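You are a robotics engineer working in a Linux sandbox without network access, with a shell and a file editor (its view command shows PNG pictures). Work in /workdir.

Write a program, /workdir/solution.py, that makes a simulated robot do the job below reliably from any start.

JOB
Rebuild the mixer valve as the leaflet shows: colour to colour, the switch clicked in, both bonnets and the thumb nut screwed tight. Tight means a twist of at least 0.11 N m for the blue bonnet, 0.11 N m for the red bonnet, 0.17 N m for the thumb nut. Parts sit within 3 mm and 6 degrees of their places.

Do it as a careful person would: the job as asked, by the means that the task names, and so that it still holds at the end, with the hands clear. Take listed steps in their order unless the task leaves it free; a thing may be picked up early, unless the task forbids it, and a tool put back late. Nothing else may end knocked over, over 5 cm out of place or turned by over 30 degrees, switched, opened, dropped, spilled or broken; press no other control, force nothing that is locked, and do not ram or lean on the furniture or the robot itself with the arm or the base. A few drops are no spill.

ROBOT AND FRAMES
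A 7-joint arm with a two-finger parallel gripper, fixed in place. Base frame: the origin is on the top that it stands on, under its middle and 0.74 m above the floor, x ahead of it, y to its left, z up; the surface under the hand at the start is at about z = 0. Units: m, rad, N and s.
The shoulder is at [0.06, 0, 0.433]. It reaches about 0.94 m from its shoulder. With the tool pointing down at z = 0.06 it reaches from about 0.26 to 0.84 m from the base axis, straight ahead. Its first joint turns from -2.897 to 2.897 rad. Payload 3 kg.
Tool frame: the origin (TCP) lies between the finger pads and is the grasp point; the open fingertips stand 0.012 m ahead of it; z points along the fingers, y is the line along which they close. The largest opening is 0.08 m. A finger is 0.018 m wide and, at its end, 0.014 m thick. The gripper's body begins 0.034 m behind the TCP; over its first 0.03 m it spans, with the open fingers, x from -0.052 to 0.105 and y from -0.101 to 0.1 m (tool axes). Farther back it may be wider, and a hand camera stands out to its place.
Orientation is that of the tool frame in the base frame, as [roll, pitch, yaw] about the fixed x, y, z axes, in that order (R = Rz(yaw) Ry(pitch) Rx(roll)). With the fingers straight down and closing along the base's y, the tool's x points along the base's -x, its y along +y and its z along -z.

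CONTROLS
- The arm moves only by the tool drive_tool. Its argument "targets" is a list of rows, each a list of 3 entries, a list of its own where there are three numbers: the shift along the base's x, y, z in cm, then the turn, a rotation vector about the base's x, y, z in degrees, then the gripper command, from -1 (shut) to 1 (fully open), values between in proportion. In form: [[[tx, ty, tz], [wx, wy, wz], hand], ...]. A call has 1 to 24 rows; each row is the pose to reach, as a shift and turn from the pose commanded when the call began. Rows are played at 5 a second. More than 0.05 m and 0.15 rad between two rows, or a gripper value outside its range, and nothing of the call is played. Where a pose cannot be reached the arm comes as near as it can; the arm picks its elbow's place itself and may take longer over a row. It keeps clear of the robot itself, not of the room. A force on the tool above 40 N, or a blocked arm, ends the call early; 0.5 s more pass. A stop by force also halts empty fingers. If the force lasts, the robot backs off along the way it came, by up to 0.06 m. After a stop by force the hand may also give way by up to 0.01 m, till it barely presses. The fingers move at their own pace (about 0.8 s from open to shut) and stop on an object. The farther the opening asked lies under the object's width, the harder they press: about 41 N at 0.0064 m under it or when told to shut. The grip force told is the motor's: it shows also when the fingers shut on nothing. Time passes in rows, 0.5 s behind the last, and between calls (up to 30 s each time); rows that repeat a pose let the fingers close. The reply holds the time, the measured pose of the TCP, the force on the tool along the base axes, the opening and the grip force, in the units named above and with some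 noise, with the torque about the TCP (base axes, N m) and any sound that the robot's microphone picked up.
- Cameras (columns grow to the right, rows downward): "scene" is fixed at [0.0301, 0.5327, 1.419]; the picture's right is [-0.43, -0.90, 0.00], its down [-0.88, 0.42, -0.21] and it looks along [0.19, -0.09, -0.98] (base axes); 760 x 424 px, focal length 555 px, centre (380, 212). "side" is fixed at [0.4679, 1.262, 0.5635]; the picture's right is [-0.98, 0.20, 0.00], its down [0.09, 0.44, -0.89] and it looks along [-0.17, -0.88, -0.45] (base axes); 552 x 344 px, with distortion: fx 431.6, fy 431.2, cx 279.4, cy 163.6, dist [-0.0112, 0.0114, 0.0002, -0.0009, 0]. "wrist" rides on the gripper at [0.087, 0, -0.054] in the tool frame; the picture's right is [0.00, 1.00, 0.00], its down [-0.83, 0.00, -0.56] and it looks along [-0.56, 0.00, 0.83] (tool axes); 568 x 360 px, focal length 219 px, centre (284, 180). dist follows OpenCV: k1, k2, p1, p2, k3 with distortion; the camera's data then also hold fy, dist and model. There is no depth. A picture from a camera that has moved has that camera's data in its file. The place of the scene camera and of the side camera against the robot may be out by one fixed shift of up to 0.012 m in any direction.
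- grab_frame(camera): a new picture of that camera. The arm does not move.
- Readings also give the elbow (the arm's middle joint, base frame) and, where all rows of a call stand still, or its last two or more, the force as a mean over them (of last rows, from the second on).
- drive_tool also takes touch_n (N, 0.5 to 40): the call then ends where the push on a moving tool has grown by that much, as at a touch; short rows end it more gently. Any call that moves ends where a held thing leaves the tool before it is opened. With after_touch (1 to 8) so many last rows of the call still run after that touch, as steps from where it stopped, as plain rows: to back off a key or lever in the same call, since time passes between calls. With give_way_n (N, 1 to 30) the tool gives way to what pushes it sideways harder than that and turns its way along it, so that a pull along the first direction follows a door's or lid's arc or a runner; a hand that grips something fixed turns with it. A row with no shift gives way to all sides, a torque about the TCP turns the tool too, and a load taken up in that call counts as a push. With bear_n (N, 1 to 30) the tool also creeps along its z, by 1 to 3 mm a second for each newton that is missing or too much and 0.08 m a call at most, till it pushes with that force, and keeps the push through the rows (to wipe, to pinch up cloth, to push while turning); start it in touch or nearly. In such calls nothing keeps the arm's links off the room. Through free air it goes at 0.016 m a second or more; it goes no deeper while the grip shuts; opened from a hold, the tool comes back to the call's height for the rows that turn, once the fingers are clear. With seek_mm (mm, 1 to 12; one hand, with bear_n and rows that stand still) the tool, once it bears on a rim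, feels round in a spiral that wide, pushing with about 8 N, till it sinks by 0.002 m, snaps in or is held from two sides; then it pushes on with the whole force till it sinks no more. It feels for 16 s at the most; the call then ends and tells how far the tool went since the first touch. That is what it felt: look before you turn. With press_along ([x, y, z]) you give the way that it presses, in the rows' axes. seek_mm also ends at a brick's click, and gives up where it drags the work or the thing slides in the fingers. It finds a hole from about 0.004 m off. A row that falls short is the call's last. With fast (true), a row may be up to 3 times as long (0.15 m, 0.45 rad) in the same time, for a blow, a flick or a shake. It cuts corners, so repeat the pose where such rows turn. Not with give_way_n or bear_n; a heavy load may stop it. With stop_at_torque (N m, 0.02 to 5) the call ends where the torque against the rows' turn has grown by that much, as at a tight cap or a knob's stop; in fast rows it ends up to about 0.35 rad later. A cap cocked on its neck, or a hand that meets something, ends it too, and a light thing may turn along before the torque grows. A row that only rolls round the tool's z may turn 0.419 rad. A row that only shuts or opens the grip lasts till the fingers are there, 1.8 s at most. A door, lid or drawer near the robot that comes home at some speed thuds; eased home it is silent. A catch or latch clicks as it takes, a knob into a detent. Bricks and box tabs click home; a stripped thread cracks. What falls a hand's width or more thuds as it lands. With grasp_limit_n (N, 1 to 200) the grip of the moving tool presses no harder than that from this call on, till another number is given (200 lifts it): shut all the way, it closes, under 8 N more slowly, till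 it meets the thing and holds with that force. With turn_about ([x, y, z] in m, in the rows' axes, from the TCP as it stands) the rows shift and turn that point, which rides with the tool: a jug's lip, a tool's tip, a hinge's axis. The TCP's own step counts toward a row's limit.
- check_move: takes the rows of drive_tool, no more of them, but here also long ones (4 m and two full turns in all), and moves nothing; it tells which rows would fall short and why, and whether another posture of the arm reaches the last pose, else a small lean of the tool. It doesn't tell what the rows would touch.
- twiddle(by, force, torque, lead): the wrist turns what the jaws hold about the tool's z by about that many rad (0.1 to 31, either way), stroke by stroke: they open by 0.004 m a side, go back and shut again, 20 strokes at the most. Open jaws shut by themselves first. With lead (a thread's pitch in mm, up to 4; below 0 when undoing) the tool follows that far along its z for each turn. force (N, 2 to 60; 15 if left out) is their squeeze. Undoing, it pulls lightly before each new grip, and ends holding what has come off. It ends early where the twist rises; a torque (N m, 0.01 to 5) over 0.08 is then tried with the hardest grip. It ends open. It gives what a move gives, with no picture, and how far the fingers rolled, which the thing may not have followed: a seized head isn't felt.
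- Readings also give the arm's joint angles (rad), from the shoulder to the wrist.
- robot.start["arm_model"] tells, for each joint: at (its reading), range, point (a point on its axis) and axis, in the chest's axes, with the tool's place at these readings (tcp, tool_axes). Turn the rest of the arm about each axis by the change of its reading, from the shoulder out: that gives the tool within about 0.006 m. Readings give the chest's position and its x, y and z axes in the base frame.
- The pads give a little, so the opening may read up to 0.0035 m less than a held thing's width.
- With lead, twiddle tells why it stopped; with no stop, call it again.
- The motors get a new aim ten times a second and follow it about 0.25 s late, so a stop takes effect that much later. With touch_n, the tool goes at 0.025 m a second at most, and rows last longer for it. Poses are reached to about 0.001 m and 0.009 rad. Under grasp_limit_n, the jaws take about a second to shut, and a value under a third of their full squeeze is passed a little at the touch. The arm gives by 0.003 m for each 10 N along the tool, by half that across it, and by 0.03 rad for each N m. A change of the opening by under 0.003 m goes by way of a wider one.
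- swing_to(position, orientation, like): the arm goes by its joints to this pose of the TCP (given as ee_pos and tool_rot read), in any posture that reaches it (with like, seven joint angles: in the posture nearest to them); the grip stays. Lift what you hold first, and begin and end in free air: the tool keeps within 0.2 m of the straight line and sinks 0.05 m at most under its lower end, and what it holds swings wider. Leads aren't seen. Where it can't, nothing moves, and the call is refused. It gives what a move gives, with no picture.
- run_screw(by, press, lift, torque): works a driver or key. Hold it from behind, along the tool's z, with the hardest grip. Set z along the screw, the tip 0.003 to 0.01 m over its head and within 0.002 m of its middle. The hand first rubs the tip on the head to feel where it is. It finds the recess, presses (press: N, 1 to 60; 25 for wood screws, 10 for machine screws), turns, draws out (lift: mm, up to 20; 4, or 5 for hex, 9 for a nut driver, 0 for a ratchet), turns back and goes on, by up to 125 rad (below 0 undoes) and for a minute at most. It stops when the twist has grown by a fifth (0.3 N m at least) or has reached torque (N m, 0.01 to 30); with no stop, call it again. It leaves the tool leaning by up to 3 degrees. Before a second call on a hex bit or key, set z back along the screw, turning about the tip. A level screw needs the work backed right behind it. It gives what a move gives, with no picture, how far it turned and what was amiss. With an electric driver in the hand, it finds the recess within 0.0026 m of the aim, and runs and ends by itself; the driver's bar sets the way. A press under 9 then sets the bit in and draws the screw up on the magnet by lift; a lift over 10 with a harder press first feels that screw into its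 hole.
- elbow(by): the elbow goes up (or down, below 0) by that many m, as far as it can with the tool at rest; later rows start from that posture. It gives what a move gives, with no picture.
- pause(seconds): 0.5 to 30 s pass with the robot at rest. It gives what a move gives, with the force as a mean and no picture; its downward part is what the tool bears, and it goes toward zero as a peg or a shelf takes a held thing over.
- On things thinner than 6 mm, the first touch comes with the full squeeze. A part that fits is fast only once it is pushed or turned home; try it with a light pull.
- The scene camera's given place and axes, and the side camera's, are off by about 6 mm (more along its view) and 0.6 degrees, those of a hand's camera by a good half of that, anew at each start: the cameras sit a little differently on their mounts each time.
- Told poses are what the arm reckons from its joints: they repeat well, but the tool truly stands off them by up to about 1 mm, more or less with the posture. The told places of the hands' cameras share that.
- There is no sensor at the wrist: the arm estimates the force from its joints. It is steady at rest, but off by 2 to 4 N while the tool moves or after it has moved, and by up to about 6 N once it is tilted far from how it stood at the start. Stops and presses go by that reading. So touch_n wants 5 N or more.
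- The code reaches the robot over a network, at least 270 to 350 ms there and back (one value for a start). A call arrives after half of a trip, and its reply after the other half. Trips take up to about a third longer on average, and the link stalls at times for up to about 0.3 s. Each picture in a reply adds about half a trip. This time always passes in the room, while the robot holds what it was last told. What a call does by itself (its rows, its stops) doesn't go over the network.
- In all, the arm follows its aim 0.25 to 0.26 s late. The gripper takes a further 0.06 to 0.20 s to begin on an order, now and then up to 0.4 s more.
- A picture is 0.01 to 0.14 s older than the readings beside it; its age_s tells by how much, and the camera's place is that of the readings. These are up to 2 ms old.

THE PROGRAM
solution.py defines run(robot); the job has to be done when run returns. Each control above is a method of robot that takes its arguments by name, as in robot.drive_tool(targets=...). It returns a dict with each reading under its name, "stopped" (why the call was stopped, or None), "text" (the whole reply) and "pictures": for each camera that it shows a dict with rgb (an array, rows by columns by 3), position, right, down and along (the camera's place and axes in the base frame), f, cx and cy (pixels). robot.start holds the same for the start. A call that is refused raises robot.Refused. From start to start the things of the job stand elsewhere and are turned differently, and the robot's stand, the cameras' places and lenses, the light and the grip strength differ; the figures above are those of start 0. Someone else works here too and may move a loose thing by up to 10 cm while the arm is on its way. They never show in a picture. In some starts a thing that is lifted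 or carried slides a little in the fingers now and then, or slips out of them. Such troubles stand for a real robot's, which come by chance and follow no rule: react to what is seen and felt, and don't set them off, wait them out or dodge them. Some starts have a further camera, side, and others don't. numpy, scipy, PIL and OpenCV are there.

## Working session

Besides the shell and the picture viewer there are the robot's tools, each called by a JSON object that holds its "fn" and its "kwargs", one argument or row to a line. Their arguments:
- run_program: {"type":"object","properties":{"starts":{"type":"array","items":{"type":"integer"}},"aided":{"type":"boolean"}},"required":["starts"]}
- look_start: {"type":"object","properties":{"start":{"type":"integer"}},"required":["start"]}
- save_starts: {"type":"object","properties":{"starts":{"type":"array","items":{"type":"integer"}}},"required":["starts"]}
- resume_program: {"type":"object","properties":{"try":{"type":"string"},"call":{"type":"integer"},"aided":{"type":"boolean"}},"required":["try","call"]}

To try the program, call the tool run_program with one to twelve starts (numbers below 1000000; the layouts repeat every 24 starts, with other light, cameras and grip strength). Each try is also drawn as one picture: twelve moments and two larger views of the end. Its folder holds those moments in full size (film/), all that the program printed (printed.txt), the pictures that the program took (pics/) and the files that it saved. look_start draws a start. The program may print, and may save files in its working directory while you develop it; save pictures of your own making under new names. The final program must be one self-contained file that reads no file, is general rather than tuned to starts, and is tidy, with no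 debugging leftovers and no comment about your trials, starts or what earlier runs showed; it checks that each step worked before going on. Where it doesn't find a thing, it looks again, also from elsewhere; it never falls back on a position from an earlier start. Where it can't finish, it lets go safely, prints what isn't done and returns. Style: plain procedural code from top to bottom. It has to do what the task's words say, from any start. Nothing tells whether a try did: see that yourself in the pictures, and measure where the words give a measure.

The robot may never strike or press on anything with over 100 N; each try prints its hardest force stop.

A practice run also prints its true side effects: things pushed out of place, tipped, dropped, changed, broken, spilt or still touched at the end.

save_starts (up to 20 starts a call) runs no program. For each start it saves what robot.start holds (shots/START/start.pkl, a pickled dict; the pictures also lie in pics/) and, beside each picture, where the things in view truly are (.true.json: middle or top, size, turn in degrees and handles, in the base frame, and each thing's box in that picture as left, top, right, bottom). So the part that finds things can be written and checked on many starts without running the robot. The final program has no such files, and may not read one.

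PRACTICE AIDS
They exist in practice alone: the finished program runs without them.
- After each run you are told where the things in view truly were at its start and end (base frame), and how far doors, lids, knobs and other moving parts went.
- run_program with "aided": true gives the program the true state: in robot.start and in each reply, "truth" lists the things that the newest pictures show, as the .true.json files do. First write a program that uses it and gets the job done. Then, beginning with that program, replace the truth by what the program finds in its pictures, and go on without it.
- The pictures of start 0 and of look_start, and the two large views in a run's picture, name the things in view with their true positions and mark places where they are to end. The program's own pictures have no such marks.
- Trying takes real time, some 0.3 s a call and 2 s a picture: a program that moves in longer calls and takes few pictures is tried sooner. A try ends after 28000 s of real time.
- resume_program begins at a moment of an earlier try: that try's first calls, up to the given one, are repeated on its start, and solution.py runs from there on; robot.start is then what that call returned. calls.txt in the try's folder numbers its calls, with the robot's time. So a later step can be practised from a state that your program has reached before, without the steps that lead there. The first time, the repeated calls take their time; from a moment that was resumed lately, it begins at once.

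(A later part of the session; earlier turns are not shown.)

{"fn": "run_program", "kwargs": {
  "starts": [81,82,83,84,85,86,87,88],
  "aided": true
}}

```text
start 81: the program ran to its end; ended at 1746 s after 790 calls; force stops 0; side effects: valve coil red on the floor; picture: runs/035_start81/film.png
truly, at the start (base frame, m): ceramic sleeve middle [0.572, 0.237, 0.015], turned -163.0 degrees; white piston middle [0.735, 0.111, 0.009], turned -155.0 degrees; steel core middle [0.719, 0.226, 0.015], turned -174.0 degrees; brass tube middle [0.757, 0.243, 0.019], turned -174.0 degrees; blue coil middle [0.524, -0.036, 0.016], turned 177.0 degrees; ceramic sleeve middle [0.315, 0.154, 0.015], turned -148.0 degrees; white piston middle [0.301, 0.205, 0.009], turned 180.0 degrees; flow spring middle [0.225, 0.228, 0.009], turned -177.0 degrees; steel core middle [0.397, 0.073, 0.015], turned -148.0 degrees; brass tube middle [0.198, 0.076, 0.019], turned 175.0 degrees; red coil middle [0.367, -0.039, 0.016], turned -145.0 degrees; steel yoke middle [0.669, -0.044, 0.009], turned 177.0 degrees; cola tile middle [0.193, 0.029, 0.014], turned 171.0 degrees; blue bonnet middle [0.665, 0.125, 0.02], turned 142.0 degrees; red bonnet middle [0.371, 0.121, 0.02], turned 171.0 degrees; thumb nut middle [0.717, 0.061, 0.007], turned 170.0 degrees
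truly, at the end (base frame, m): ceramic sleeve middle [0.483, 0.08, 0.105], turned -132.0 degrees; white piston middle [0.517, 0.123, 0.099], turned 174.0 degrees; steel core middle [0.48, 0.022, 0.105], turned -144.0 degrees; brass tube middle [0.481, 0.022, 0.117], turned 96.0 degrees; blue coil middle [0.665, 0.022, 0.016], turned 178.0 degrees; ceramic sleeve middle [0.517, 0.123, 0.105], turned -179.0 degrees; white piston middle [0.483, 0.08, 0.099], turned 150.0 degrees; flow spring middle [0.483, 0.081, 0.117], turned 122.0 degrees; steel core middle [0.52, 0.022, 0.105], turned -140.0 degrees; brass tube middle [0.521, 0.022, 0.117], turned -155.0 degrees; red coil middle [0.126, 0.55, -0.725], turned 45.0 degrees; steel yoke middle [0.669, -0.044, 0.009], turned 177.0 degrees; cola tile middle [0.193, 0.029, 0.014], turned 171.0 degrees; blue bonnet middle [0.517, 0.122, 0.113], turned 145.0 degrees; red bonnet middle [0.483, 0.08, 0.113], turned -155.0 degrees; thumb nut middle [0.717, 0.061, 0.007], turned 170.0 degrees
Trouble: the core slipped out of the fingers
Trouble: the red coil slipped out of the fingers
Trouble: the red coil was not between the fingers
Trouble: the red coil was not between the fingers
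Trouble: the red coil was not between the fingers
Trouble: the red coil can't be reached
Trouble: the red coil can't be reached
dead end one step went wrong again and again

start 82: the program ran to its end; ended at 1786 s after 761 calls; force stops 0; side effects: none; picture: runs/035_start82/film.png
truly, at the start (base frame, m): ceramic sleeve middle [0.663, 0.125, 0.015], turned 151.0 degrees; white piston middle [0.671, 0.202, 0.009], turned 153.0 degrees; flow spring middle [0.709, 0.225, 0.009], turned 168.0 degrees; steel core middle [0.73, 0.06, 0.015], turned 154.0 degrees; brass tube middle [0.715, 0.183, 0.019], turned 180.0 degrees; blue coil middle [0.59, -0.015, 0.016], turned -150.0 degrees; ceramic sleeve middle [0.448, 0.212, 0.015], turned 161.0 degrees; white piston middle [0.203, 0.011, 0.009], turned 165.0 degrees; flow spring middle [0.211, 0.139, 0.009], turned -151.0 degrees; steel core middle [0.403, 0.038, 0.015], turned -147.0 degrees; brass tube middle [0.308, 0.053, 0.019], turned 170.0 degrees; red coil middle [0.316, -0.003, 0.016], turned -156.0 degrees; steel yoke middle [0.741, -0.046, 0.009], turned 179.0 degrees; cola tile middle [0.186, 0.078, 0.014], turned -141.0 degrees; blue bonnet middle [0.595, 0.103, 0.02], turned 158.0 degrees; red bonnet middle [0.409, -0.04, 0.02], turned 147.0 degrees
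truly, at the end (base frame, m): ceramic sleeve middle [0.517, 0.072, 0.105], turned -177.0 degrees; white piston middle [0.483, 0.03, 0.099], turned -177.0 degrees; flow spring middle [0.483, 0.031, 0.117], turned 111.0 degrees; steel core middle [0.52, -0.028, 0.105], turned 91.0 degrees; brass tube middle [0.481, -0.028, 0.117], turned 120.0 degrees; blue coil middle [1.009, -0.037, 0.015], turned 164.0 degrees; ceramic sleeve middle [0.483, 0.03, 0.105], turned 166.0 degrees; white piston middle [0.517, 0.072, 0.099], turned -144.0 degrees; flow spring middle [0.518, 0.073, 0.117], turned -59.0 degrees; steel core middle [0.481, -0.028, 0.105], turned -147.0 degrees; brass tube middle [0.52, -0.028, 0.117], turned 170.0 degrees; red coil middle [0.481, -0.028, 0.114], turned -126.0 degrees; steel yoke middle [0.741, -0.046, 0.009], turned 179.0 degrees; cola tile middle [0.186, 0.078, 0.014], turned -141.0 degrees; blue bonnet middle [0.517, 0.072, 0.113], turned 93.0 degrees; red bonnet middle [0.483, 0.03, 0.113], turned -178.0 degrees
Trouble: dropped
Trouble: dropped
Trouble: the blue coil was not between the fingers
Trouble: the blue coil can't be reached
Trouble: the blue coil can't be reached
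Trouble: the blue coil can't be reached
Trouble: the blue coil can't be reached
dead end one step went wrong again and again

start 83: the program ran to its end; ended at 1136 s after 480 calls; force stops 0; side effects: none; picture: runs/035_start83/film.png
truly, at the start (base frame, m): ceramic sleeve middle [0.552, -0.138, 0.015], turned 97.0 degrees; white piston middle [0.615, -0.136, 0.009], turned 130.0 degrees; flow spring middle [0.608, -0.241, 0.009], turned 169.0 degrees; steel core middle [0.417, -0.29, 0.015], turned 144.0 degrees; brass tube middle [0.641, -0.318, 0.019], turned 157.0 degrees; blue coil middle [0.458, -0.18, 0.016], turned 133.0 degrees; ceramic sleeve middle [0.45, -0.048, 0.015], turned 131.0 degrees; white piston middle [0.394, 0.076, 0.009], turned 130.0 degrees; flow spring middle [0.236, 0.111, 0.009], turned 110.0 degrees; steel core middle [0.296, -0.074, 0.015], turned 128.0 degrees; brass tube middle [0.325, 0.158, 0.019], turned 140.0 degrees; red coil middle [0.253, -0.106, 0.016], turned 160.0 degrees; steel yoke middle [0.551, -0.391, 0.009], turned 111.0 degrees; cola tile middle [0.232, 0.058, 0.014], turned 112.0 degrees; blue bonnet middle [0.539, -0.254, 0.02], turned 124.0 degrees; red bonnet middle [0.347, -0.016, 0.02], turned 107.0 degrees
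truly, at the end (base frame, m): 
Trouble: the core slipped out of the fingers
Trouble: dropped
Trouble: dropped
Trouble: the piston was not between the fingers
Trouble: the piston can't be reached
Trouble: the piston can't be reached
Trouble: the piston can't be reached
Trouble: the piston can't be reached
dead end one step went wrong again and again

start 84: the program ran to its end; ended at 1535 s after 657 calls; force stops 0; side effects: none; picture: runs/035_start84/film.png
truly, at the start (base frame, m): ceramic sleeve middle [0.547, 0.196, 0.015], turned 151.0 degrees; white piston middle [0.589, 0.177, 0.009], turned 148.0 degrees; flow spring middle [0.787, 0.197, 0.009], turned 143.0 degrees; steel core middle [0.612, -0.042, 0.015], turned -160.0 degrees; brass tube middle [0.832, 0.088, 0.019], turned 173.0 degrees; blue coil middle [0.658, 0.0, 0.016], turned -179.0 degrees; ceramic sleeve middle [0.436, 0.17, 0.015], turned 163.0 degrees; white piston middle [0.319, 0.231, 0.009], turned 151.0 degrees; flow spring middle [0.313, 0.132, 0.009], turned -178.0 degrees; steel core middle [0.267, 0.014, 0.015], turned -156.0 degrees; brass tube middle [0.193, 0.107, 0.019], turned 162.0 degrees; red coil middle [0.387, -0.068, 0.016], turned -141.0 degrees; steel yoke middle [0.74, -0.003, 0.009], turned 150.0 degrees; cola tile middle [0.261, -0.166, 0.014], turned 162.0 degrees; blue bonnet middle [0.601, 0.028, 0.02], turned -176.0 degrees; red bonnet middle [0.415, 0.05, 0.02], turned -160.0 degrees
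truly, at the end (base frame, m): ceramic sleeve middle [0.484, 0.03, 0.105], turned 91.0 degrees; white piston middle [0.483, 0.03, 0.099], turned 147.0 degrees; flow spring middle [0.517, 0.072, 0.117], turned -157.0 degrees; steel core middle [0.481, -0.028, 0.105], turned -152.0 degrees; brass tube middle [0.498, -0.027, 0.137], turned -149.0 degrees; blue coil middle [0.659, 0.0, 0.016], turned -179.0 degrees; ceramic sleeve middle [0.517, 0.072, 0.105], turned 163.0 degrees; white piston middle [0.517, 0.072, 0.099], turned 150.0 degrees; flow spring middle [0.484, 0.03, 0.117], turned -180.0 degrees; steel core middle [0.519, -0.028, 0.105], turned 174.0 degrees; brass tube middle [0.193, 0.107, 0.019], turned 162.0 degrees; red coil middle [0.387, -0.068, 0.016], turned -141.0 degrees; steel yoke middle [0.74, -0.003, 0.009], turned 150.0 degrees; cola tile middle [0.261, -0.166, 0.014], turned 162.0 degrees; blue bonnet middle [0.517, 0.072, 0.113], turned -143.0 degrees; red bonnet middle [0.483, 0.03, 0.113], turned 114.0 degrees
Trouble: dropped
Trouble: dropped
Trouble: the tube is not free for the fingers
Trouble: the tube can't be reached
Trouble: the tube can't be reached
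Trouble: the tube can't be reached
Trouble: the tube can't be reached
dead end one step went wrong again and again

start 85: the program ran to its end; ended at 678 s after 274 calls; force stops 0; side effects: none; picture: runs/035_start85/film.png
truly, at the start (base frame, m): ceramic sleeve middle [0.672, 0.055, 0.015], turned -178.0 degrees; white piston middle [0.653, 0.187, 0.009], turned 171.0 degrees; flow spring middle [0.695, 0.094, 0.009], turned 170.0 degrees; steel core middle [0.627, -0.036, 0.015], turned 167.0 degrees; brass tube middle [0.826, 0.028, 0.019], turned 149.0 degrees; blue coil middle [0.574, 0.026, 0.016], turned 147.0 degrees; ceramic sleeve middle [0.483, 0.188, 0.015], turned 163.0 degrees; white piston middle [0.23, 0.06, 0.009], turned 150.0 degrees; flow spring middle [0.239, 0.136, 0.009], turned 170.0 degrees; steel core middle [0.406, 0.07, 0.015], turned -152.0 degrees; brass tube middle [0.311, 0.008, 0.019], turned 165.0 degrees; red coil middle [0.39, 0.0, 0.016], turned -156.0 degrees; steel yoke middle [0.728, -0.009, 0.009], turned -159.0 degrees; cola tile middle [0.215, -0.087, 0.014], turned 145.0 degrees; blue bonnet middle [0.579, 0.161, 0.02], turned 172.0 degrees; red bonnet middle [0.339, 0.09, 0.02], turned -163.0 degrees
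truly, at the end (base frame, m): ceramic sleeve middle [0.484, 0.03, 0.105], turned -150.0 degrees; white piston middle [0.515, 0.048, 0.099], turned 153.0 degrees; flow spring middle [0.695, 0.094, 0.009], turned 170.0 degrees; steel core middle [0.627, -0.036, 0.015], turned 167.0 degrees; brass tube middle [0.826, 0.028, 0.019], turned 149.0 degrees; blue coil middle [0.636, 0.107, 0.016], turned 147.0 degrees; ceramic sleeve middle [0.518, 0.072, 0.105], turned 130.0 degrees; white piston middle [0.23, 0.06, 0.009], turned 150.0 degrees; flow spring middle [0.239, 0.136, 0.009], turned 170.0 degrees; steel core middle [0.406, 0.07, 0.015], turned -152.0 degrees; brass tube middle [0.311, 0.008, 0.019], turned 165.0 degrees; red coil middle [0.39, 0.0, 0.016], turned -156.0 degrees; steel yoke middle [0.728, -0.009, 0.009], turned -159.0 degrees; cola tile middle [0.215, -0.087, 0.014], turned 145.0 degrees; blue bonnet middle [0.579, 0.161, 0.02], turned 172.0 degrees; red bonnet middle [0.339, 0.09, 0.02], turned -163.0 degrees
Trouble: the sleeve is no longer where it was
Trouble: dropped
Trouble: the piston can't be reached
Trouble: the piston can't be reached
Trouble: the piston can't be reached
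Trouble: the piston can't be reached
Trouble: the piston can't be reached
dead end one step went wrong again and again

start 86: the program ran to its end; ended at 1242 s after 572 calls; force stops 0; side effects: none; picture: runs/035_start86/film.png
truly, at the start (base frame, m): ceramic sleeve middle [0.746, 0.086, 0.015], turned 166.0 degrees; white piston middle [0.815, 0.061, 0.009], turned -161.0 degrees; flow spring middle [0.901, 0.043, 0.009], turned 145.0 degrees; steel core middle [0.723, 0.181, 0.015], turned -160.0 degrees; brass tube middle [0.813, 0.176, 0.019], turned -150.0 degrees; blue coil middle [0.642, -0.01, 0.016], turned 159.0 degrees; ceramic sleeve middle [0.411, 0.031, 0.015], turned -156.0 degrees; white piston middle [0.312, 0.1, 0.009], turned 146.0 degrees; flow spring middle [0.351, 0.026, 0.009], turned 148.0 degrees; steel core middle [0.4, -0.039, 0.015], turned -175.0 degrees; brass tube middle [0.243, 0.056, 0.019], turned 178.0 degrees; red coil middle [0.464, 0.07, 0.016], turned -148.0 degrees; steel yoke middle [0.777, -0.126, 0.009], turned -149.0 degrees; cola tile middle [0.203, 0.085, 0.014], turned 180.0 degrees; blue bonnet middle [0.619, 0.139, 0.02], turned -175.0 degrees; red bonnet middle [0.496, 0.149, 0.02], turned 156.0 degrees
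truly, at the end (base frame, m): ceramic sleeve middle [0.567, 0.072, 0.105], turned 166.0 degrees; white piston middle [0.533, 0.03, 0.099], turned -161.0 degrees; flow spring middle [0.901, 0.043, 0.009], turned 145.0 degrees; steel core middle [0.723, 0.181, 0.015], turned -160.0 degrees; brass tube middle [0.813, 0.176, 0.019], turned -150.0 degrees; blue coil middle [0.716, -0.013, 0.016], turned 159.0 degrees; ceramic sleeve middle [0.533, 0.03, 0.105], turned 175.0 degrees; white piston middle [0.567, 0.072, 0.099], turned -129.0 degrees; flow spring middle [0.351, 0.026, 0.009], turned 148.0 degrees; steel core middle [0.4, -0.039, 0.015], turned -175.0 degrees; brass tube middle [0.243, 0.056, 0.019], turned 178.0 degrees; red coil middle [0.548, 0.197, 0.016], turned 167.0 degrees; steel yoke middle [0.777, -0.126, 0.009], turned -149.0 degrees; cola tile middle [0.203, 0.085, 0.014], turned 180.0 degrees; blue bonnet middle [0.619, 0.139, 0.02], turned -175.0 degrees; red bonnet middle [0.43, 0.182, 0.02], turned 134.0 degrees
Trouble: dropped
Trouble: dropped
Trouble: dropped
Trouble: the piston was not between the fingers
Trouble: the piston slipped out of the fingers
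Trouble: the piston can't be reached
Trouble: the piston can't be reached
Trouble: the piston can't be reached
dead end one step went wrong again and again

start 87: the program ran to its end; ended at 1926 s after 886 calls; force stops 2, the hardest at 43 N; side effects: none; picture: runs/035_start87/film.png
truly, at the start (base frame, m): ceramic sleeve middle [0.473, -0.105, 0.015], turned -18.0 degrees; white piston middle [0.329, -0.165, 0.009], turned -6.0 degrees; flow spring middle [0.216, -0.15, 0.009], turned 14.0 degrees; steel core middle [0.456, -0.198, 0.015], turned 35.0 degrees; brass tube middle [0.29, -0.065, 0.019], turned -25.0 degrees; blue coil middle [0.415, -0.088, 0.016], turned -17.0 degrees; ceramic sleeve middle [0.672, -0.131, 0.015], turned -10.0 degrees; white piston middle [0.747, -0.296, 0.009], turned -17.0 degrees; flow spring middle [0.836, -0.103, 0.009], turned -32.0 degrees; steel core middle [0.693, -0.282, 0.015], turned -34.0 degrees; brass tube middle [0.893, -0.134, 0.019], turned -12.0 degrees; red coil middle [0.7, -0.04, 0.016], turned 21.0 degrees; steel yoke middle [0.264, -0.199, 0.009], turned 5.0 degrees; cola tile middle [0.78, -0.2, 0.014], turned 29.0 degrees; blue bonnet middle [0.464, -0.261, 0.02], turned 20.0 degrees; red bonnet middle [0.565, -0.271, 0.02], turned 19.0 degrees
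truly, at the end (base frame, m): white piston middle [0.566, -0.13, 0.099], turned -35.0 degrees; flow spring middle [0.534, -0.172, 0.117], turned -14.0 degrees; steel core middle [0.53, -0.072, 0.105], turned -28.0 degrees; brass tube middle [0.569, -0.073, 0.117], turned 32.0 degrees; blue coil middle [0.415, -0.088, 0.016], turned -17.0 degrees; ceramic sleeve middle [0.533, -0.172, 0.105], turned -12.0 degrees; white piston middle [0.533, -0.172, 0.099], turned -67.0 degrees; flow spring middle [0.567, -0.131, 0.117], turned -31.0 degrees; steel core middle [0.569, -0.072, 0.105], turned -25.0 degrees; brass tube middle [0.53, -0.073, 0.117], turned -47.0 degrees; red coil middle [0.569, -0.074, 0.114], turned -72.0 degrees; steel yoke middle [0.264, -0.199, 0.009], turned 5.0 degrees; cola tile middle [0.78, -0.2, 0.014], turned 29.0 degrees; blue bonnet middle [0.533, -0.172, 0.113], turned -27.0 degrees; red bonnet middle [0.567, -0.13, 0.113], turned 50.0 degrees; thumb nut middle [0.153, -0.171, 0.007], turned -26.0 degrees
Trouble: dropped
Trouble: dropped
Trouble: the core is no longer where it was
Trouble: dropped
Trouble: the red coil is not free for the fingers
Trouble: the red coil is no longer where it was
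Trouble: the arm stopped on its way: stopped in row 3: the force on the tool passed its limit at 43 N (the readings are from after the stop); the commanded pose is now the measured one
Trouble: the red coil slipped out of the fingers
Trouble: the red coil is no longer where it was
dead end one step went wrong again and again

start 88: the program ran to its end; ended at 1788 s after 798 calls; force stops 1, the hardest at 40 N; side effects: none; picture: runs/035_start88/film.png
truly, at the start (base frame, m): ceramic sleeve middle [0.637, 0.248, 0.015], turned 177.0 degrees; white piston middle [0.681, 0.171, 0.009], turned -165.0 degrees; flow spring middle [0.739, 0.375, 0.009], turned -169.0 degrees; steel core middle [0.715, 0.197, 0.015], turned 147.0 degrees; brass tube middle [0.84, 0.195, 0.019], turned -157.0 degrees; blue coil middle [0.582, 0.214, 0.016], turned 162.0 degrees; ceramic sleeve middle [0.375, 0.281, 0.015], turned 162.0 degrees; white piston middle [0.267, 0.297, 0.009], turned 163.0 degrees; flow spring middle [0.22, 0.17, 0.009], turned 144.0 degrees; steel core middle [0.332, 0.095, 0.015], turned -178.0 degrees; brass tube middle [0.166, 0.241, 0.019], turned 179.0 degrees; red coil middle [0.39, 0.156, 0.016], turned -178.0 degrees; steel yoke middle [0.748, 0.15, 0.009], turned -179.0 degrees; cola tile middle [0.231, 0.064, 0.014], turned 162.0 degrees; blue bonnet middle [0.568, 0.294, 0.02], turned -171.0 degrees; red bonnet middle [0.333, 0.229, 0.02], turned 151.0 degrees
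truly, at the end (base frame, m): ceramic sleeve middle [0.518, 0.222, 0.105], turned 177.0 degrees; flow spring middle [0.484, 0.18, 0.117], turned 160.0 degrees; steel core middle [0.465, 0.09, 0.008], turned 89.0 degrees; brass tube middle [0.84, 0.195, 0.019], turned -157.0 degrees; blue coil middle [0.411, 0.347, 0.016], turned -176.0 degrees; ceramic sleeve middle [0.483, 0.18, 0.105], turned 137.0 degrees; white piston middle [0.484, 0.179, 0.099], turned 96.0 degrees; flow spring middle [0.518, 0.222, 0.117], turned 118.0 degrees; steel core middle [0.48, 0.125, 0.106], turned 174.0 degrees; brass tube middle [0.166, 0.241, 0.019], turned 179.0 degrees; red coil middle [0.402, 0.237, 0.016], turned -178.0 degrees; steel yoke middle [0.748, 0.15, 0.009], turned -179.0 degrees; cola tile middle [0.231, 0.064, 0.014], turned 162.0 degrees; blue bonnet middle [0.517, 0.222, 0.113], turned -76.0 degrees; red bonnet middle [0.483, 0.18, 0.113], turned -84.0 degrees; thumb nut middle [0.88, 0.147, 0.007], turned 166.0 degrees
Trouble: the red coil was not between the fingers
Trouble: dropped
Trouble: the core was not between the fingers
Trouble: the core is not free for the fingers
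Trouble: the core was not between the fingers
Trouble: the core slipped out of the fingers
Trouble: the core was not between the fingers
Trouble: the core is no longer where it was
dead end one step went wrong again and again
```

```bash
cd /workdir; for s in 81 82 83; do echo "=== $s"; grep -nE "DROP|slip at|found|restage|TROUBLE|there|shut|STEP|down |DEAD|between" runs/035_start$s/dev.txt | awk '/DROP|slip at/{p=1} p' | grep -vE "STEP" | cut -c1-330 | tail -42; done
```

```text
=== 81
268:[418 928]   down False [0.05 0.18 0.21] [-1.2 -0.1  6.8]
269:[423 935]   there tube [-1.25  0.15 -0.  ] match 0.68 doubt 5.1
270:[426 940]   between [ 0.01  0.07 -0.22] z -0.08 match 0.58
271:[427 942]   shut 16.299999999999997 20.2 [ 0.4 -0.3  0.8]
284:[440 966]   there red coil [ 0.03  0.56 -0.01] match 0.71 doubt 3.7
285:[443 971]   between [0.01 0.22 0.15] z 0.53 match 0.60
286:[444 973]   shut 29.6 19.8 [0.3 0.8 1.4]
291:[446 978]   slip at [48.56 19.79 62.47] after 5.4 s
292:[446 978] TROUBLE the red coil slipped out of the fingers
295:[468 1010]   found [] knocked [] missing ['red coil'] [(112.7, 'red coil', array([524.,  82.,  15.]), array([-0.05,  1.  ,  0.  ]))]
296:[482 1037]   found [('red coil', array([529.44,  56.83,  25.1 ]), array([ 0.99, -0.  , -0.1 ]), 16.5)] knocked [] missing [] [(16.5, 'red coil', array([529.,  57.,  25.]), array([ 0.99, -0.  , -0.1 ])), (18.3, 'red coil', array([530.,  57.,  29.]), array([ 0.99, -0.  , -0.1 ])), (18.5, 'red coil', array([530.,  57.,  29.]), 
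297:[482 1037] restage red coil [(6.6, 6.0, array([0.08, 1.07, 0.  , 1.34, 0.06, 1.61, 0.06]), array([-0.77,  0.  , -0.64]), array([ 0.1 , -0.  ,  0.99]))]
298:[486 1056]   there red coil [ 0.35 -2.21  0.  ] match 0.72 doubt 10.8
299:[489 1061]   between [-0.1  -0.02 -0.  ] z 25.10 match 0.55
300:[490 1063]   shut 0.0 15.8 [ 0.2  0.9 -0.6]
301:[491 1064] TROUBLE the red coil was not between the fingers
302:[516 1101]   found [] knocked [] missing ['red coil'] []
303:[530 1132]   found [] knocked [] missing ['red coil'] [(22.5, 'red coil', array([530.,  57.,  29.]), array([ 0.99, -0.  , -0.11])), (26.2, 'red coil', array([491.,  44., 107.]), array([-1.  ,  0.07, -0.06])), (27.6, 'red coil', array([562.,  57.,  26.]), array([-0.99,  0.  ,  0.11])), (39.2, 'red coil', array([472.,  52.,  2
304:[549 1171]   found [] knocked [] missing ['red coil'] [(49.0, 'red coil', array([517., 196.,  15.]), array([-0.01, -1.  ,  0.  ])), (53.3, 'red coil', array([528., 164.,  16.]), array([0.01, 1.  , 0.03])), (62.2, 'red coil', array([481., 197.,  15.]), array([ 0.01, -1.  ,  0.  ])), (62.4, 'red coil', array([479., 197.,  15.]
305:[577 1225]   found [] knocked [] missing ['red coil'] [(41.0, 'red coil', array([  86., -194.,   15.]), array([ 0.73, -0.68,  0.  ])), (75.4, 'red coil', array([ 185., -188.,   15.]), array([-0.95,  0.3 ,  0.  ])), (76.8, 'red coil', array([ 173., -225.,   15.]), array([-0.95,  0.31,  0.  ])), (85.4, 'red coil', array([440.,
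306:[607 1289]   found [] knocked [] missing ['red coil'] [(111.9, 'red coil', array([469., 163.,  15.]), array([ 0.27, -0.96,  0.  ])), (212.6, 'red coil', array([476., 135.,  17.]), array([ 0.  ,  0.99, -0.14]))]
307:[620 1317]   found [('red coil', array([471.37,  53.66,  21.77]), array([-1.  ,  0.01,  0.  ]), 11.7)] knocked [] missing [] [(11.7, 'red coil', array([471.,  54.,  22.]), array([-1.  ,  0.01,  0.  ])), (14.0, 'red coil', array([516., 135., 106.]), array([0., 1., 0.])), (25.8, 'red coil', array([492., 142., 107.]), array([-1
308:[620 1317] restage red coil [(6.0, -1.6, array([ 0.98,  0.65, -0.41,  2.74, -2.52,  1.  ,  0.26]), array([ 0.83, -0.17, -0.53]), array([ 1.  , -0.01,  0.  ]))]
309:[623 1355]   there red coil [-1.78  2.42 -0.  ] match 0.41 doubt 51.1
310:[626 1360]   between [ 0.39 -0.79 -0.13] z 21.75 match 0.33
311:[627 1362]   shut 0.0 16.1 [-0.9  0.3  1.6]
312:[628 1363] TROUBLE the red coil was not between the fingers
313:[650 1400]   found [] knocked [] missing ['red coil'] [(68.3, 'red coil', array([539., 164.,  15.]), array([-0.17, -0.99,  0.  ])), (118.0, 'red coil', array([451., 135.,  15.]), array([0.05, 1.  , 0.  ])), (119.3, 'red coil', array([451., 135.,  15.]), array([0.06, 1.  , 0.  ])), (138.0, 'red coil', array([477., 134.,  15.]
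314:[665 1432]   found [('red coil', array([529.75,  56.53,  28.29]), array([ 0.99, -0.  , -0.11]), 21.5)] knocked [] missing [] [(21.5, 'red coil', array([530.,  57.,  28.]), array([ 0.99, -0.  , -0.11])), (49.1, 'red coil', array([512., 170., 105.]), array([ 0.01, -1.  ,  0.  ])), (50.0, 'red coil', array([492., 124., 106.]), 
315:[665 1432] restage red coil [(6.9, 6.3, array([0.08, 1.06, 0.  , 1.35, 0.06, 1.61, 0.06]), array([-0.77,  0.  , -0.64]), array([ 0.11, -0.  ,  0.99]))]
316:[669 1451]   there red coil [ 0.01 -2.22  0.01] match 0.72 doubt 11.3
317:[672 1456]   between [-0.05 -0.9   0.36] z 28.31 match 0.53
318:[673 1458]   shut 0.0 15.3 [1.  0.6 2.1]
319:[674 1459] TROUBLE the red coil was not between the fingers
320:[699 1497]   found [] knocked [] missing ['red coil'] [(222.5, 'red coil', array([475., 136.,  18.]), array([ 0.03,  0.99, -0.16]))]
321:[713 1528]   found [] knocked [] missing ['red coil'] [(24.5, 'red coil', array([529.,  57.,  27.]), array([ 0.99, -0.  , -0.11])), (30.8, 'red coil', array([561.,  57.,  24.]), array([-0.99,  0.  ,  0.11])), (37.2, 'red coil', array([472.,  52.,  22.]), array([-1.  ,  0.02,  0.  ])), (41.6, 'red coil', array([472.,  31.,  2
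322:[728 1562]   found [] knocked [] missing ['red coil'] [(87.5, 'red coil', array([534.,  29.,  15.]), array([ 1.  , -0.06,  0.  ])), (90.9, 'red coil', array([528., 163.,  14.]), array([-0.04, -1.  ,  0.  ])), (115.3, 'red coil', array([496., 107.,  15.]), array([-1.  , -0.01,  0.  ])), (118.7, 'red coil', array([451., 162., 
323:[755 1614]   found [] knocked [] missing ['red coil'] [(49.1, 'red coil', array([ 109., -216.,   15.]), array([-0.73,  0.68,  0.  ])), (67.0, 'red coil', array([476., 289.,  15.]), array([0.02, 1.  , 0.  ])), (73.0, 'red coil', array([499., 289.,  15.]), array([-0.03,  1.  ,  0.  ])), (75.3, 'red coil', array([ 166., -139., 
324:[784 1676]   found [('red coil', array([507.  , 164.26,  12.91]), array([-0.  , -1.  , -0.06]), 32.8)] knocked [] missing [] [(32.8, 'red coil', array([507., 164.,  13.]), array([-0.  , -1.  , -0.06])), (40.0, 'red coil', array([522., 164.,  14.]), array([-0.01, -1.  , -0.05])), (48.5, 'red coil', array([513.,  16.,  15.]), 
325:[784 1676] TROUBLE the red coil can't be reached
326:[787 1711] TROUBLE the red coil can't be reached
327:[787 1711] DEAD END one step went wrong again and again
=== 82
284:[423 962]   there tube [-0.86  0.19 -0.01] match 0.65 doubt 3.1
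285:[426 967]   between [ 0.77 -0.07 -0.08] z -0.60 match 0.63
286:[427 969]   shut 16.400000000000002 24.1 [-0.6  1.3 -0.9]
290:[432 982]   down False [ 1.   -0.16 -0.81] [0.2 0.3 1.9]
291:[437 988]   there tube [ 2.09 -0.85 -0.  ] match 0.54 doubt 5.2
292:[440 993]   between [ 0.13 -0.57  0.16] z -0.01 match 0.56
293:[441 995]   shut 16.2 23.9 [ 0.1 -0.5 -0.2]
306:[450 1013] restage red coil [(11.9, 9.1, array([ 0.05,  0.38, -0.05,  2.73,  0.04,  0.49, -0.03]), array([-0.44,  0.  , -0.9 ]), array([0., 0., 1.]))]
307:[454 1020]   there red coil [-0.56  0.12 -0.  ] match 0.70 doubt 6.9
308:[457 1025]   between [ 0.29  0.47 -0.02] z -0.87 match 0.63
309:[458 1027]   shut 29.6 24.1 [-0.6  0.2  0.4]
313:[463 1040]   down False [-0.59 -0.47 -0.85] [ 0.5 -0.7  1. ]
314:[468 1046]   there red coil [-0.47 -1.   -0.03] match 0.61 doubt 3.6
315:[471 1051]   between [ 0.02 -0.05  0.31] z -0.29 match 0.57
316:[472 1053]   shut 29.4 23.9 [ 0.1 -0.3  1.3]
329:[485 1078]   there blue coil [-0.15 -0.77 -0.03] match 0.64 doubt 9.1
330:[488 1083]   between [-0.19  0.28  0.31] z -0.27 match 0.58
331:[489 1085]   shut 28.8 24.5 [ 0.4 -0.6  0.1]
336:[493 1093] DROP blue coil [-38.4   -3.62  64.97]
337:[493 1093] TROUBLE dropped
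338:[518 1134]   found [] knocked [] missing ['blue coil'] [(82.8, 'blue coil', array([457., -75.,  15.]), array([-0.04, -1.  ,  0.  ])), (84.6, 'blue coil', array([503.,  29.,  18.]), array([-0.97,  0.16, -0.21])), (85.5, 'blue coil', array([453., -75.,  15.]), array([-0.04, -1.  ,  0.  ])), (93.1, 'blue coil', array([655., -75
339:[533 1162]   found [] knocked [] missing ['blue coil'] [(59.7, 'blue coil', array([501., -48., 108.]), array([ 0.01, -1.  ,  0.06])), (65.1, 'blue coil', array([493.,  99., 104.]), array([-1.  ,  0.01,  0.  ])), (73.2, 'blue coil', array([478.,  62., 104.]), array([-1.  , -0.01,  0.04])), (80.1, 'blue coil', array([548.,  -7
340:[551 1203]   found [] knocked ['nut'] missing ['blue coil', 'nut'] [(58.2, 'blue coil', array([468.,  85.,  15.]), array([-0.01,  1.  ,  0.  ])), (60.5, 'blue coil', array([464., 117.,  15.]), array([-0.16, -0.99,  0.  ])), (69.6, 'nut', array([469., -69.,  12.]), array([0.02, 0.98, 0.22])), (70.3, 'nut', array([499., -57., 
341:[576 1258]   found [('nut', array([886.  ,  47.05,  -0.99]), array([0., 0., 1.]), 3.6)] knocked ['nut'] missing ['blue coil'] [(3.6, 'nut', array([886.,  47.,  -1.]), array([0., 0., 1.])), (52.3, 'nut', array([510., -61.,  12.]), array([-0.01, -0.99,  0.13])), (54.2, 'nut', array([  93., -155.,   13.]), array([ 0.48, -0.88, 
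342:[606 1334]   found [] knocked [] missing ['blue coil'] [(84.4, 'blue coil', array([545., -83.,  15.]), array([-1.  ,  0.02,  0.  ])), (85.6, 'blue coil', array([463., 113.,  15.]), array([ 0., -1.,  0.])), (85.6, 'blue coil', array([511., -82.,  15.]), array([ 1.  , -0.02,  0.  ])), (87.5, 'blue coil', array([ 365., -220.,  
343:[624 1364]   found [('blue coil', array([472.62,   3.22,  20.86]), array([-1.  , -0.01,  0.  ]), 19.5)] knocked [] missing [] [(19.5, 'blue coil', array([473.,   3.,  21.]), array([-1.  , -0.01,  0.  ])), (24.3, 'blue coil', array([473., -35.,  20.]), array([-1.  , -0.02,  0.  ])), (34.1, 'blue coil', array([521.,  85., 106.
344:[624 1364] restage blue coil [(3.6, -8.0, array([ 0.26,  0.55, -0.05,  2.77, -2.74,  1.17,  0.  ]), array([ 0.82, -0.2 , -0.53]), array([1.  , 0.01, 0.  ]))]
345:[627 1402]   there blue coil [-0.56  1.19 -0.  ] match 0.50 doubt 29.3
346:[630 1407]   between [-0.13  0.41  0.31] z 20.86 match 0.43
347:[631 1409]   shut 0.0 18.7 [-0.2 -1.3  1.8]
348:[632 1411] TROUBLE the blue coil was not between the fingers
349:[652 1445]   found [] knocked [] missing ['blue coil'] [(53.6, 'blue coil', array([532.,  82.,  15.]), array([0.23, 0.97, 0.  ])), (59.2, 'blue coil', array([474., 104.,  15.]), array([1.  , 0.01, 0.  ])), (63.9, 'blue coil', array([475., 104.,  15.]), array([1.  , 0.02, 0.  ])), (69.0, 'blue coil', array([504., -67.,  15.])
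350:[665 1471]   found [] knocked [] missing ['blue coil'] [(49.6, 'blue coil', array([522.,  84., 105.]), array([0.01, 1.  , 0.  ])), (61.4, 'blue coil', array([462., 100., 105.]), array([1.  , 0.03, 0.  ])), (69.5, 'blue coil', array([552.,  22., 107.]), array([ 0.01,  1.  , -0.02])), (74.5, 'blue coil', array([509., -50., 105
351:[681 1509]   found [] knocked [] missing ['blue coil'] [(81.8, 'blue coil', array([417., -95.,  15.]), array([-0.98, -0.18,  0.  ])), (84.8, 'blue coil', array([492., -76.,  15.]), array([-1.,  0.,  0.])), (88.3, 'blue coil', array([ 389., -121.,   15.]), array([-0.98, -0.17,  0.  ])), (92.5, 'blue coil', array([496.,  57., 
352:[705 1556]   found [] knocked [] missing ['blue coil'] [(67.6, 'blue coil', array([451., -70.,  15.]), array([-0.02, -1.  ,  0.  ])), (82.4, 'blue coil', array([  97., -150.,   15.]), array([-0.03, -1.  ,  0.  ])), (83.0, 'blue coil', array([ 14., 263.,  15.]), array([-1.  , -0.02,  0.  ])), (84.4, 'blue coil', array([ 41., 
353:[735 1619]   found [] knocked [] missing ['blue coil'] [(55.2, 'blue coil', array([470., 115.,  15.]), array([ 0., -1.,  0.])), (73.6, 'blue coil', array([ 353., -130.,   15.]), array([ 1.  , -0.08,  0.  ])), (82.4, 'blue coil', array([456., -81.,  15.]), array([-0.98,  0.18,  0.  ])), (86.2, 'blue coil', array([ 385., -138.
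354:[749 1645]   found [('blue coil', array([472.71,  -8.44,  20.71]), array([-1.  , -0.01,  0.  ]), 33.1)] knocked [] missing [] [(33.1, 'blue coil', array([473.,  -8.,  21.]), array([-1.  , -0.01,  0.  ])), (37.8, 'blue coil', array([473.,   4.,  21.]), array([-1.  , -0.01,  0.  ])), (53.2, 'blue coil', array([473., -42.,  21.
355:[749 1645] TROUBLE the blue coil can't be reached
356:[752 1680] TROUBLE the blue coil can't be reached
357:[755 1715] TROUBLE the blue coil can't be reached
358:[758 1750] TROUBLE the blue coil can't be reached
359:[758 1750] DEAD END one step went wrong again and again
=== 83
84:[187 464]   shut 18.1 21.2 [1.6 0.  1.3]
97:[196 481] restage sleeve [(8.1, 9.5, array([-0.28,  0.63, -0.07,  2.26,  0.15,  0.27, -3.19]), array([-0.01,  0.  , -1.  ]), array([-0.91,  0.41,  0.  ]))]
98:[199 490]   there sleeve [-1.07  0.91 -0.01] match 0.66 doubt 5.8
99:[202 495]   between [-0.39 -0.27  0.02] z 9.49 match 0.66
100:[203 497]   shut 18.0 20.4 [0.8 1.4 0.2]
104:[207 505]   down False [ 0.61  0.08 -0.09] [ 0.3 -0.2  3.3]
105:[222 529]   found [('sleeve', array([ 559.86, -176.64,    9.69]), array([ 0.92, -0.4 ,  0.  ]), 4.1)] knocked [] missing [] [(4.1, 'sleeve', array([ 560., -177.,   10.]), array([ 0.92, -0.4 ,  0.  ]))]
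106:[222 529] restage sleeve [(3.0, -0.4, array([-0.36,  1.38,  0.  ,  0.78,  0.04,  1.87,  0.04]), array([-0.71,  0.31, -0.64]), array([0., 0., 1.]))]
107:[226 538]   there sleeve [-0.31 -0.07 -0.02] match 0.61 doubt 4.0
108:[229 543]   between [-0.32 -0.03 -0.18] z 9.68 match 0.57
109:[230 545]   shut 18.4 20.7 [ 0.3 -0.7  1. ]
114:[235 559]   down True [ 0.77 -0.8   0.67] [-0.9  0.4  0.9]
115:[249 580]   found [('sleeve', array([ 571.15, -185.93,   -0.14]), array([0., 0., 1.]), 0.1)] knocked [] missing [] [(0.1, 'sleeve', array([ 571., -186.,   -0.]), array([0., 0., 1.])), (17.8, 'sleeve', array([ 570., -189.,   -0.]), array([0., 0., 1.])), (19.0, 'sleeve', array([ 572., -183.,   -0.]), array([0., 0., 1.]))]
116:[252 586]   there sleeve [ 0.21  0.29 -0.01] match 0.63 doubt 1.5
117:[255 591]   between [-0.79 -0.23 -0.15] z -0.06 match 0.59
118:[256 593]   shut 18.5 21.0 [0.4 0.  0.4]
131:[268 613]   there piston [-0.48  0.1  -0.  ] match 0.57 doubt 7.3
132:[271 618]   between [0.23 0.02 0.32] z -0.24 match 0.55
133:[272 620]   shut 10.9 20.6 [ 1.3  0.  -0.8]
145:[284 638]   there piston [-0.84 -0.2  -0.01] match 0.68 doubt 1.4
146:[287 644]   between [-0.2  -0.09  0.6 ] z 0.11 match 0.61
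147:[288 645]   shut 11.1 20.7 [ 0.5 -0.1 -0.7]
151:[292 653] DROP piston [  24.68 -140.51   34.69]
152:[292 653] TROUBLE dropped
153:[313 685]   found [] knocked [] missing ['piston'] [(79.2, 'piston', array([472., -96.,   6.]), array([-0.65, -0.75,  0.15])), (112.9, 'piston', array([ 465., -115.,    6.]), array([0.75, 0.66, 0.  ])), (277.7, 'piston', array([ 451., -102.,    6.]), array([0.71, 0.71, 0.  ]))]
154:[326 709]   found [('piston', array([445.35, -90.49,  96.52]), array([-0.7,  0.7, -0.1]), 19.2)] knocked [] missing [] [(19.2, 'piston', array([445., -90.,  97.]), array([-0.7,  0.7, -0.1])), (33.7, 'piston', array([ 490., -113.,   97.]), array([-0.73, -0.69,  0.  ])), (38.1, 'piston', array([ 355., -126.,   12.]), array([ 0
155:[326 709] restage piston [(3.1, 1.0, array([-0.26,  0.19, -0.11,  2.69, -1.49,  0.1 , -1.21]), array([ 0.19, -0.2 , -0.96]), array([ 0.7, -0.7, -0.1]))]
156:[330 738]   there piston [-0.63  3.94 -0.  ] match 0.36 doubt 48.4
157:[333 743]   between [0.54 0.77 0.49] z 96.52 match 0.34
158:[334 745]   shut 0.0 16.4 [1.2 1.  0.9]
159:[335 747] TROUBLE the piston was not between the fingers
160:[357 784]   found [] knocked [] missing ['piston'] [(105.4, 'piston', array([ 474., -102.,    0.]), array([-0.66, -0.56,  0.49])), (148.7, 'piston', array([ 471., -108.,    6.]), array([-0.7 ,  0.71,  0.  ]))]
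161:[371 807]   found [] knocked [] missing ['piston'] [(29.6, 'piston', array([ 356., -125.,    4.]), array([ 0.7 , -0.71,  0.07])), (42.9, 'piston', array([450., -73.,  96.]), array([-0.71, -0.7 ,  0.  ])), (50.4, 'piston', array([ 364., -172.,   96.]), array([-0.76,  0.66,  0.  ])), (50.9, 'piston', array([ 434., -208.,    5.
162:[389 844]   found [] knocked [] missing ['piston'] [(24.4, 'piston', array([ 348., -206.,    8.]), array([-0.64, -0.69, -0.33])), (79.7, 'piston', array([ 471., -121.,    6.]), array([0.84, 0.55, 0.  ])), (82.8, 'piston', array([ 125., -143.,    6.]), array([ 0.99, -0.15,  0.  ])), (90.5, 'piston', array([ 306., -196.,    6.
163:[421 908]   found [] knocked [] missing ['piston'] [(30.2, 'piston', array([ 308., -217.,    7.]), array([ 0.72,  0.69, -0.03])), (64.1, 'piston', array([ 486., -105.,    6.]), array([ 0.71, -0.7 ,  0.  ])), (64.6, 'piston', array([462., -98.,   6.]), array([ 0.72, -0.7 ,  0.  ])), (70.0, 'piston', array([378., 210.,   6.]),
164:[448 957]   found [] knocked [] missing ['piston'] [(73.1, 'piston', array([ 326., -212.,    6.]), array([ 0.67, -0.74,  0.  ])), (81.5, 'piston', array([ 316., -203.,    6.]), array([ 0.72, -0.69,  0.  ])), (87.4, 'piston', array([ 247., -160.,    6.]), array([ 0.89, -0.45,  0.  ])), (88.0, 'piston', array([467., -99.,   6.
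165:[468 994]   found [('piston', array([ 385.86, -251.52,   10.06]), array([0.66, 0.74, 0.14]), 8.7), ('red coil', array([ 376.37, -147.13,   24.66]), array([-0.71,  0.7 , -0.11]), 28.9)] knocked ['red coil'] missing [] [(8.7, 'piston', array([ 386., -252.,   10.]), array([0.66, 0.74, 0.14])), (13.4, 'piston', array([ 346., -19
166:[468 994] TROUBLE the piston can't be reached
167:[471 1030] TROUBLE the piston can't be reached
168:[474 1065] TROUBLE the piston can't be reached
169:[477 1100] TROUBLE the piston can't be reached
170:[477 1100] DEAD END one step went wrong again and again
```

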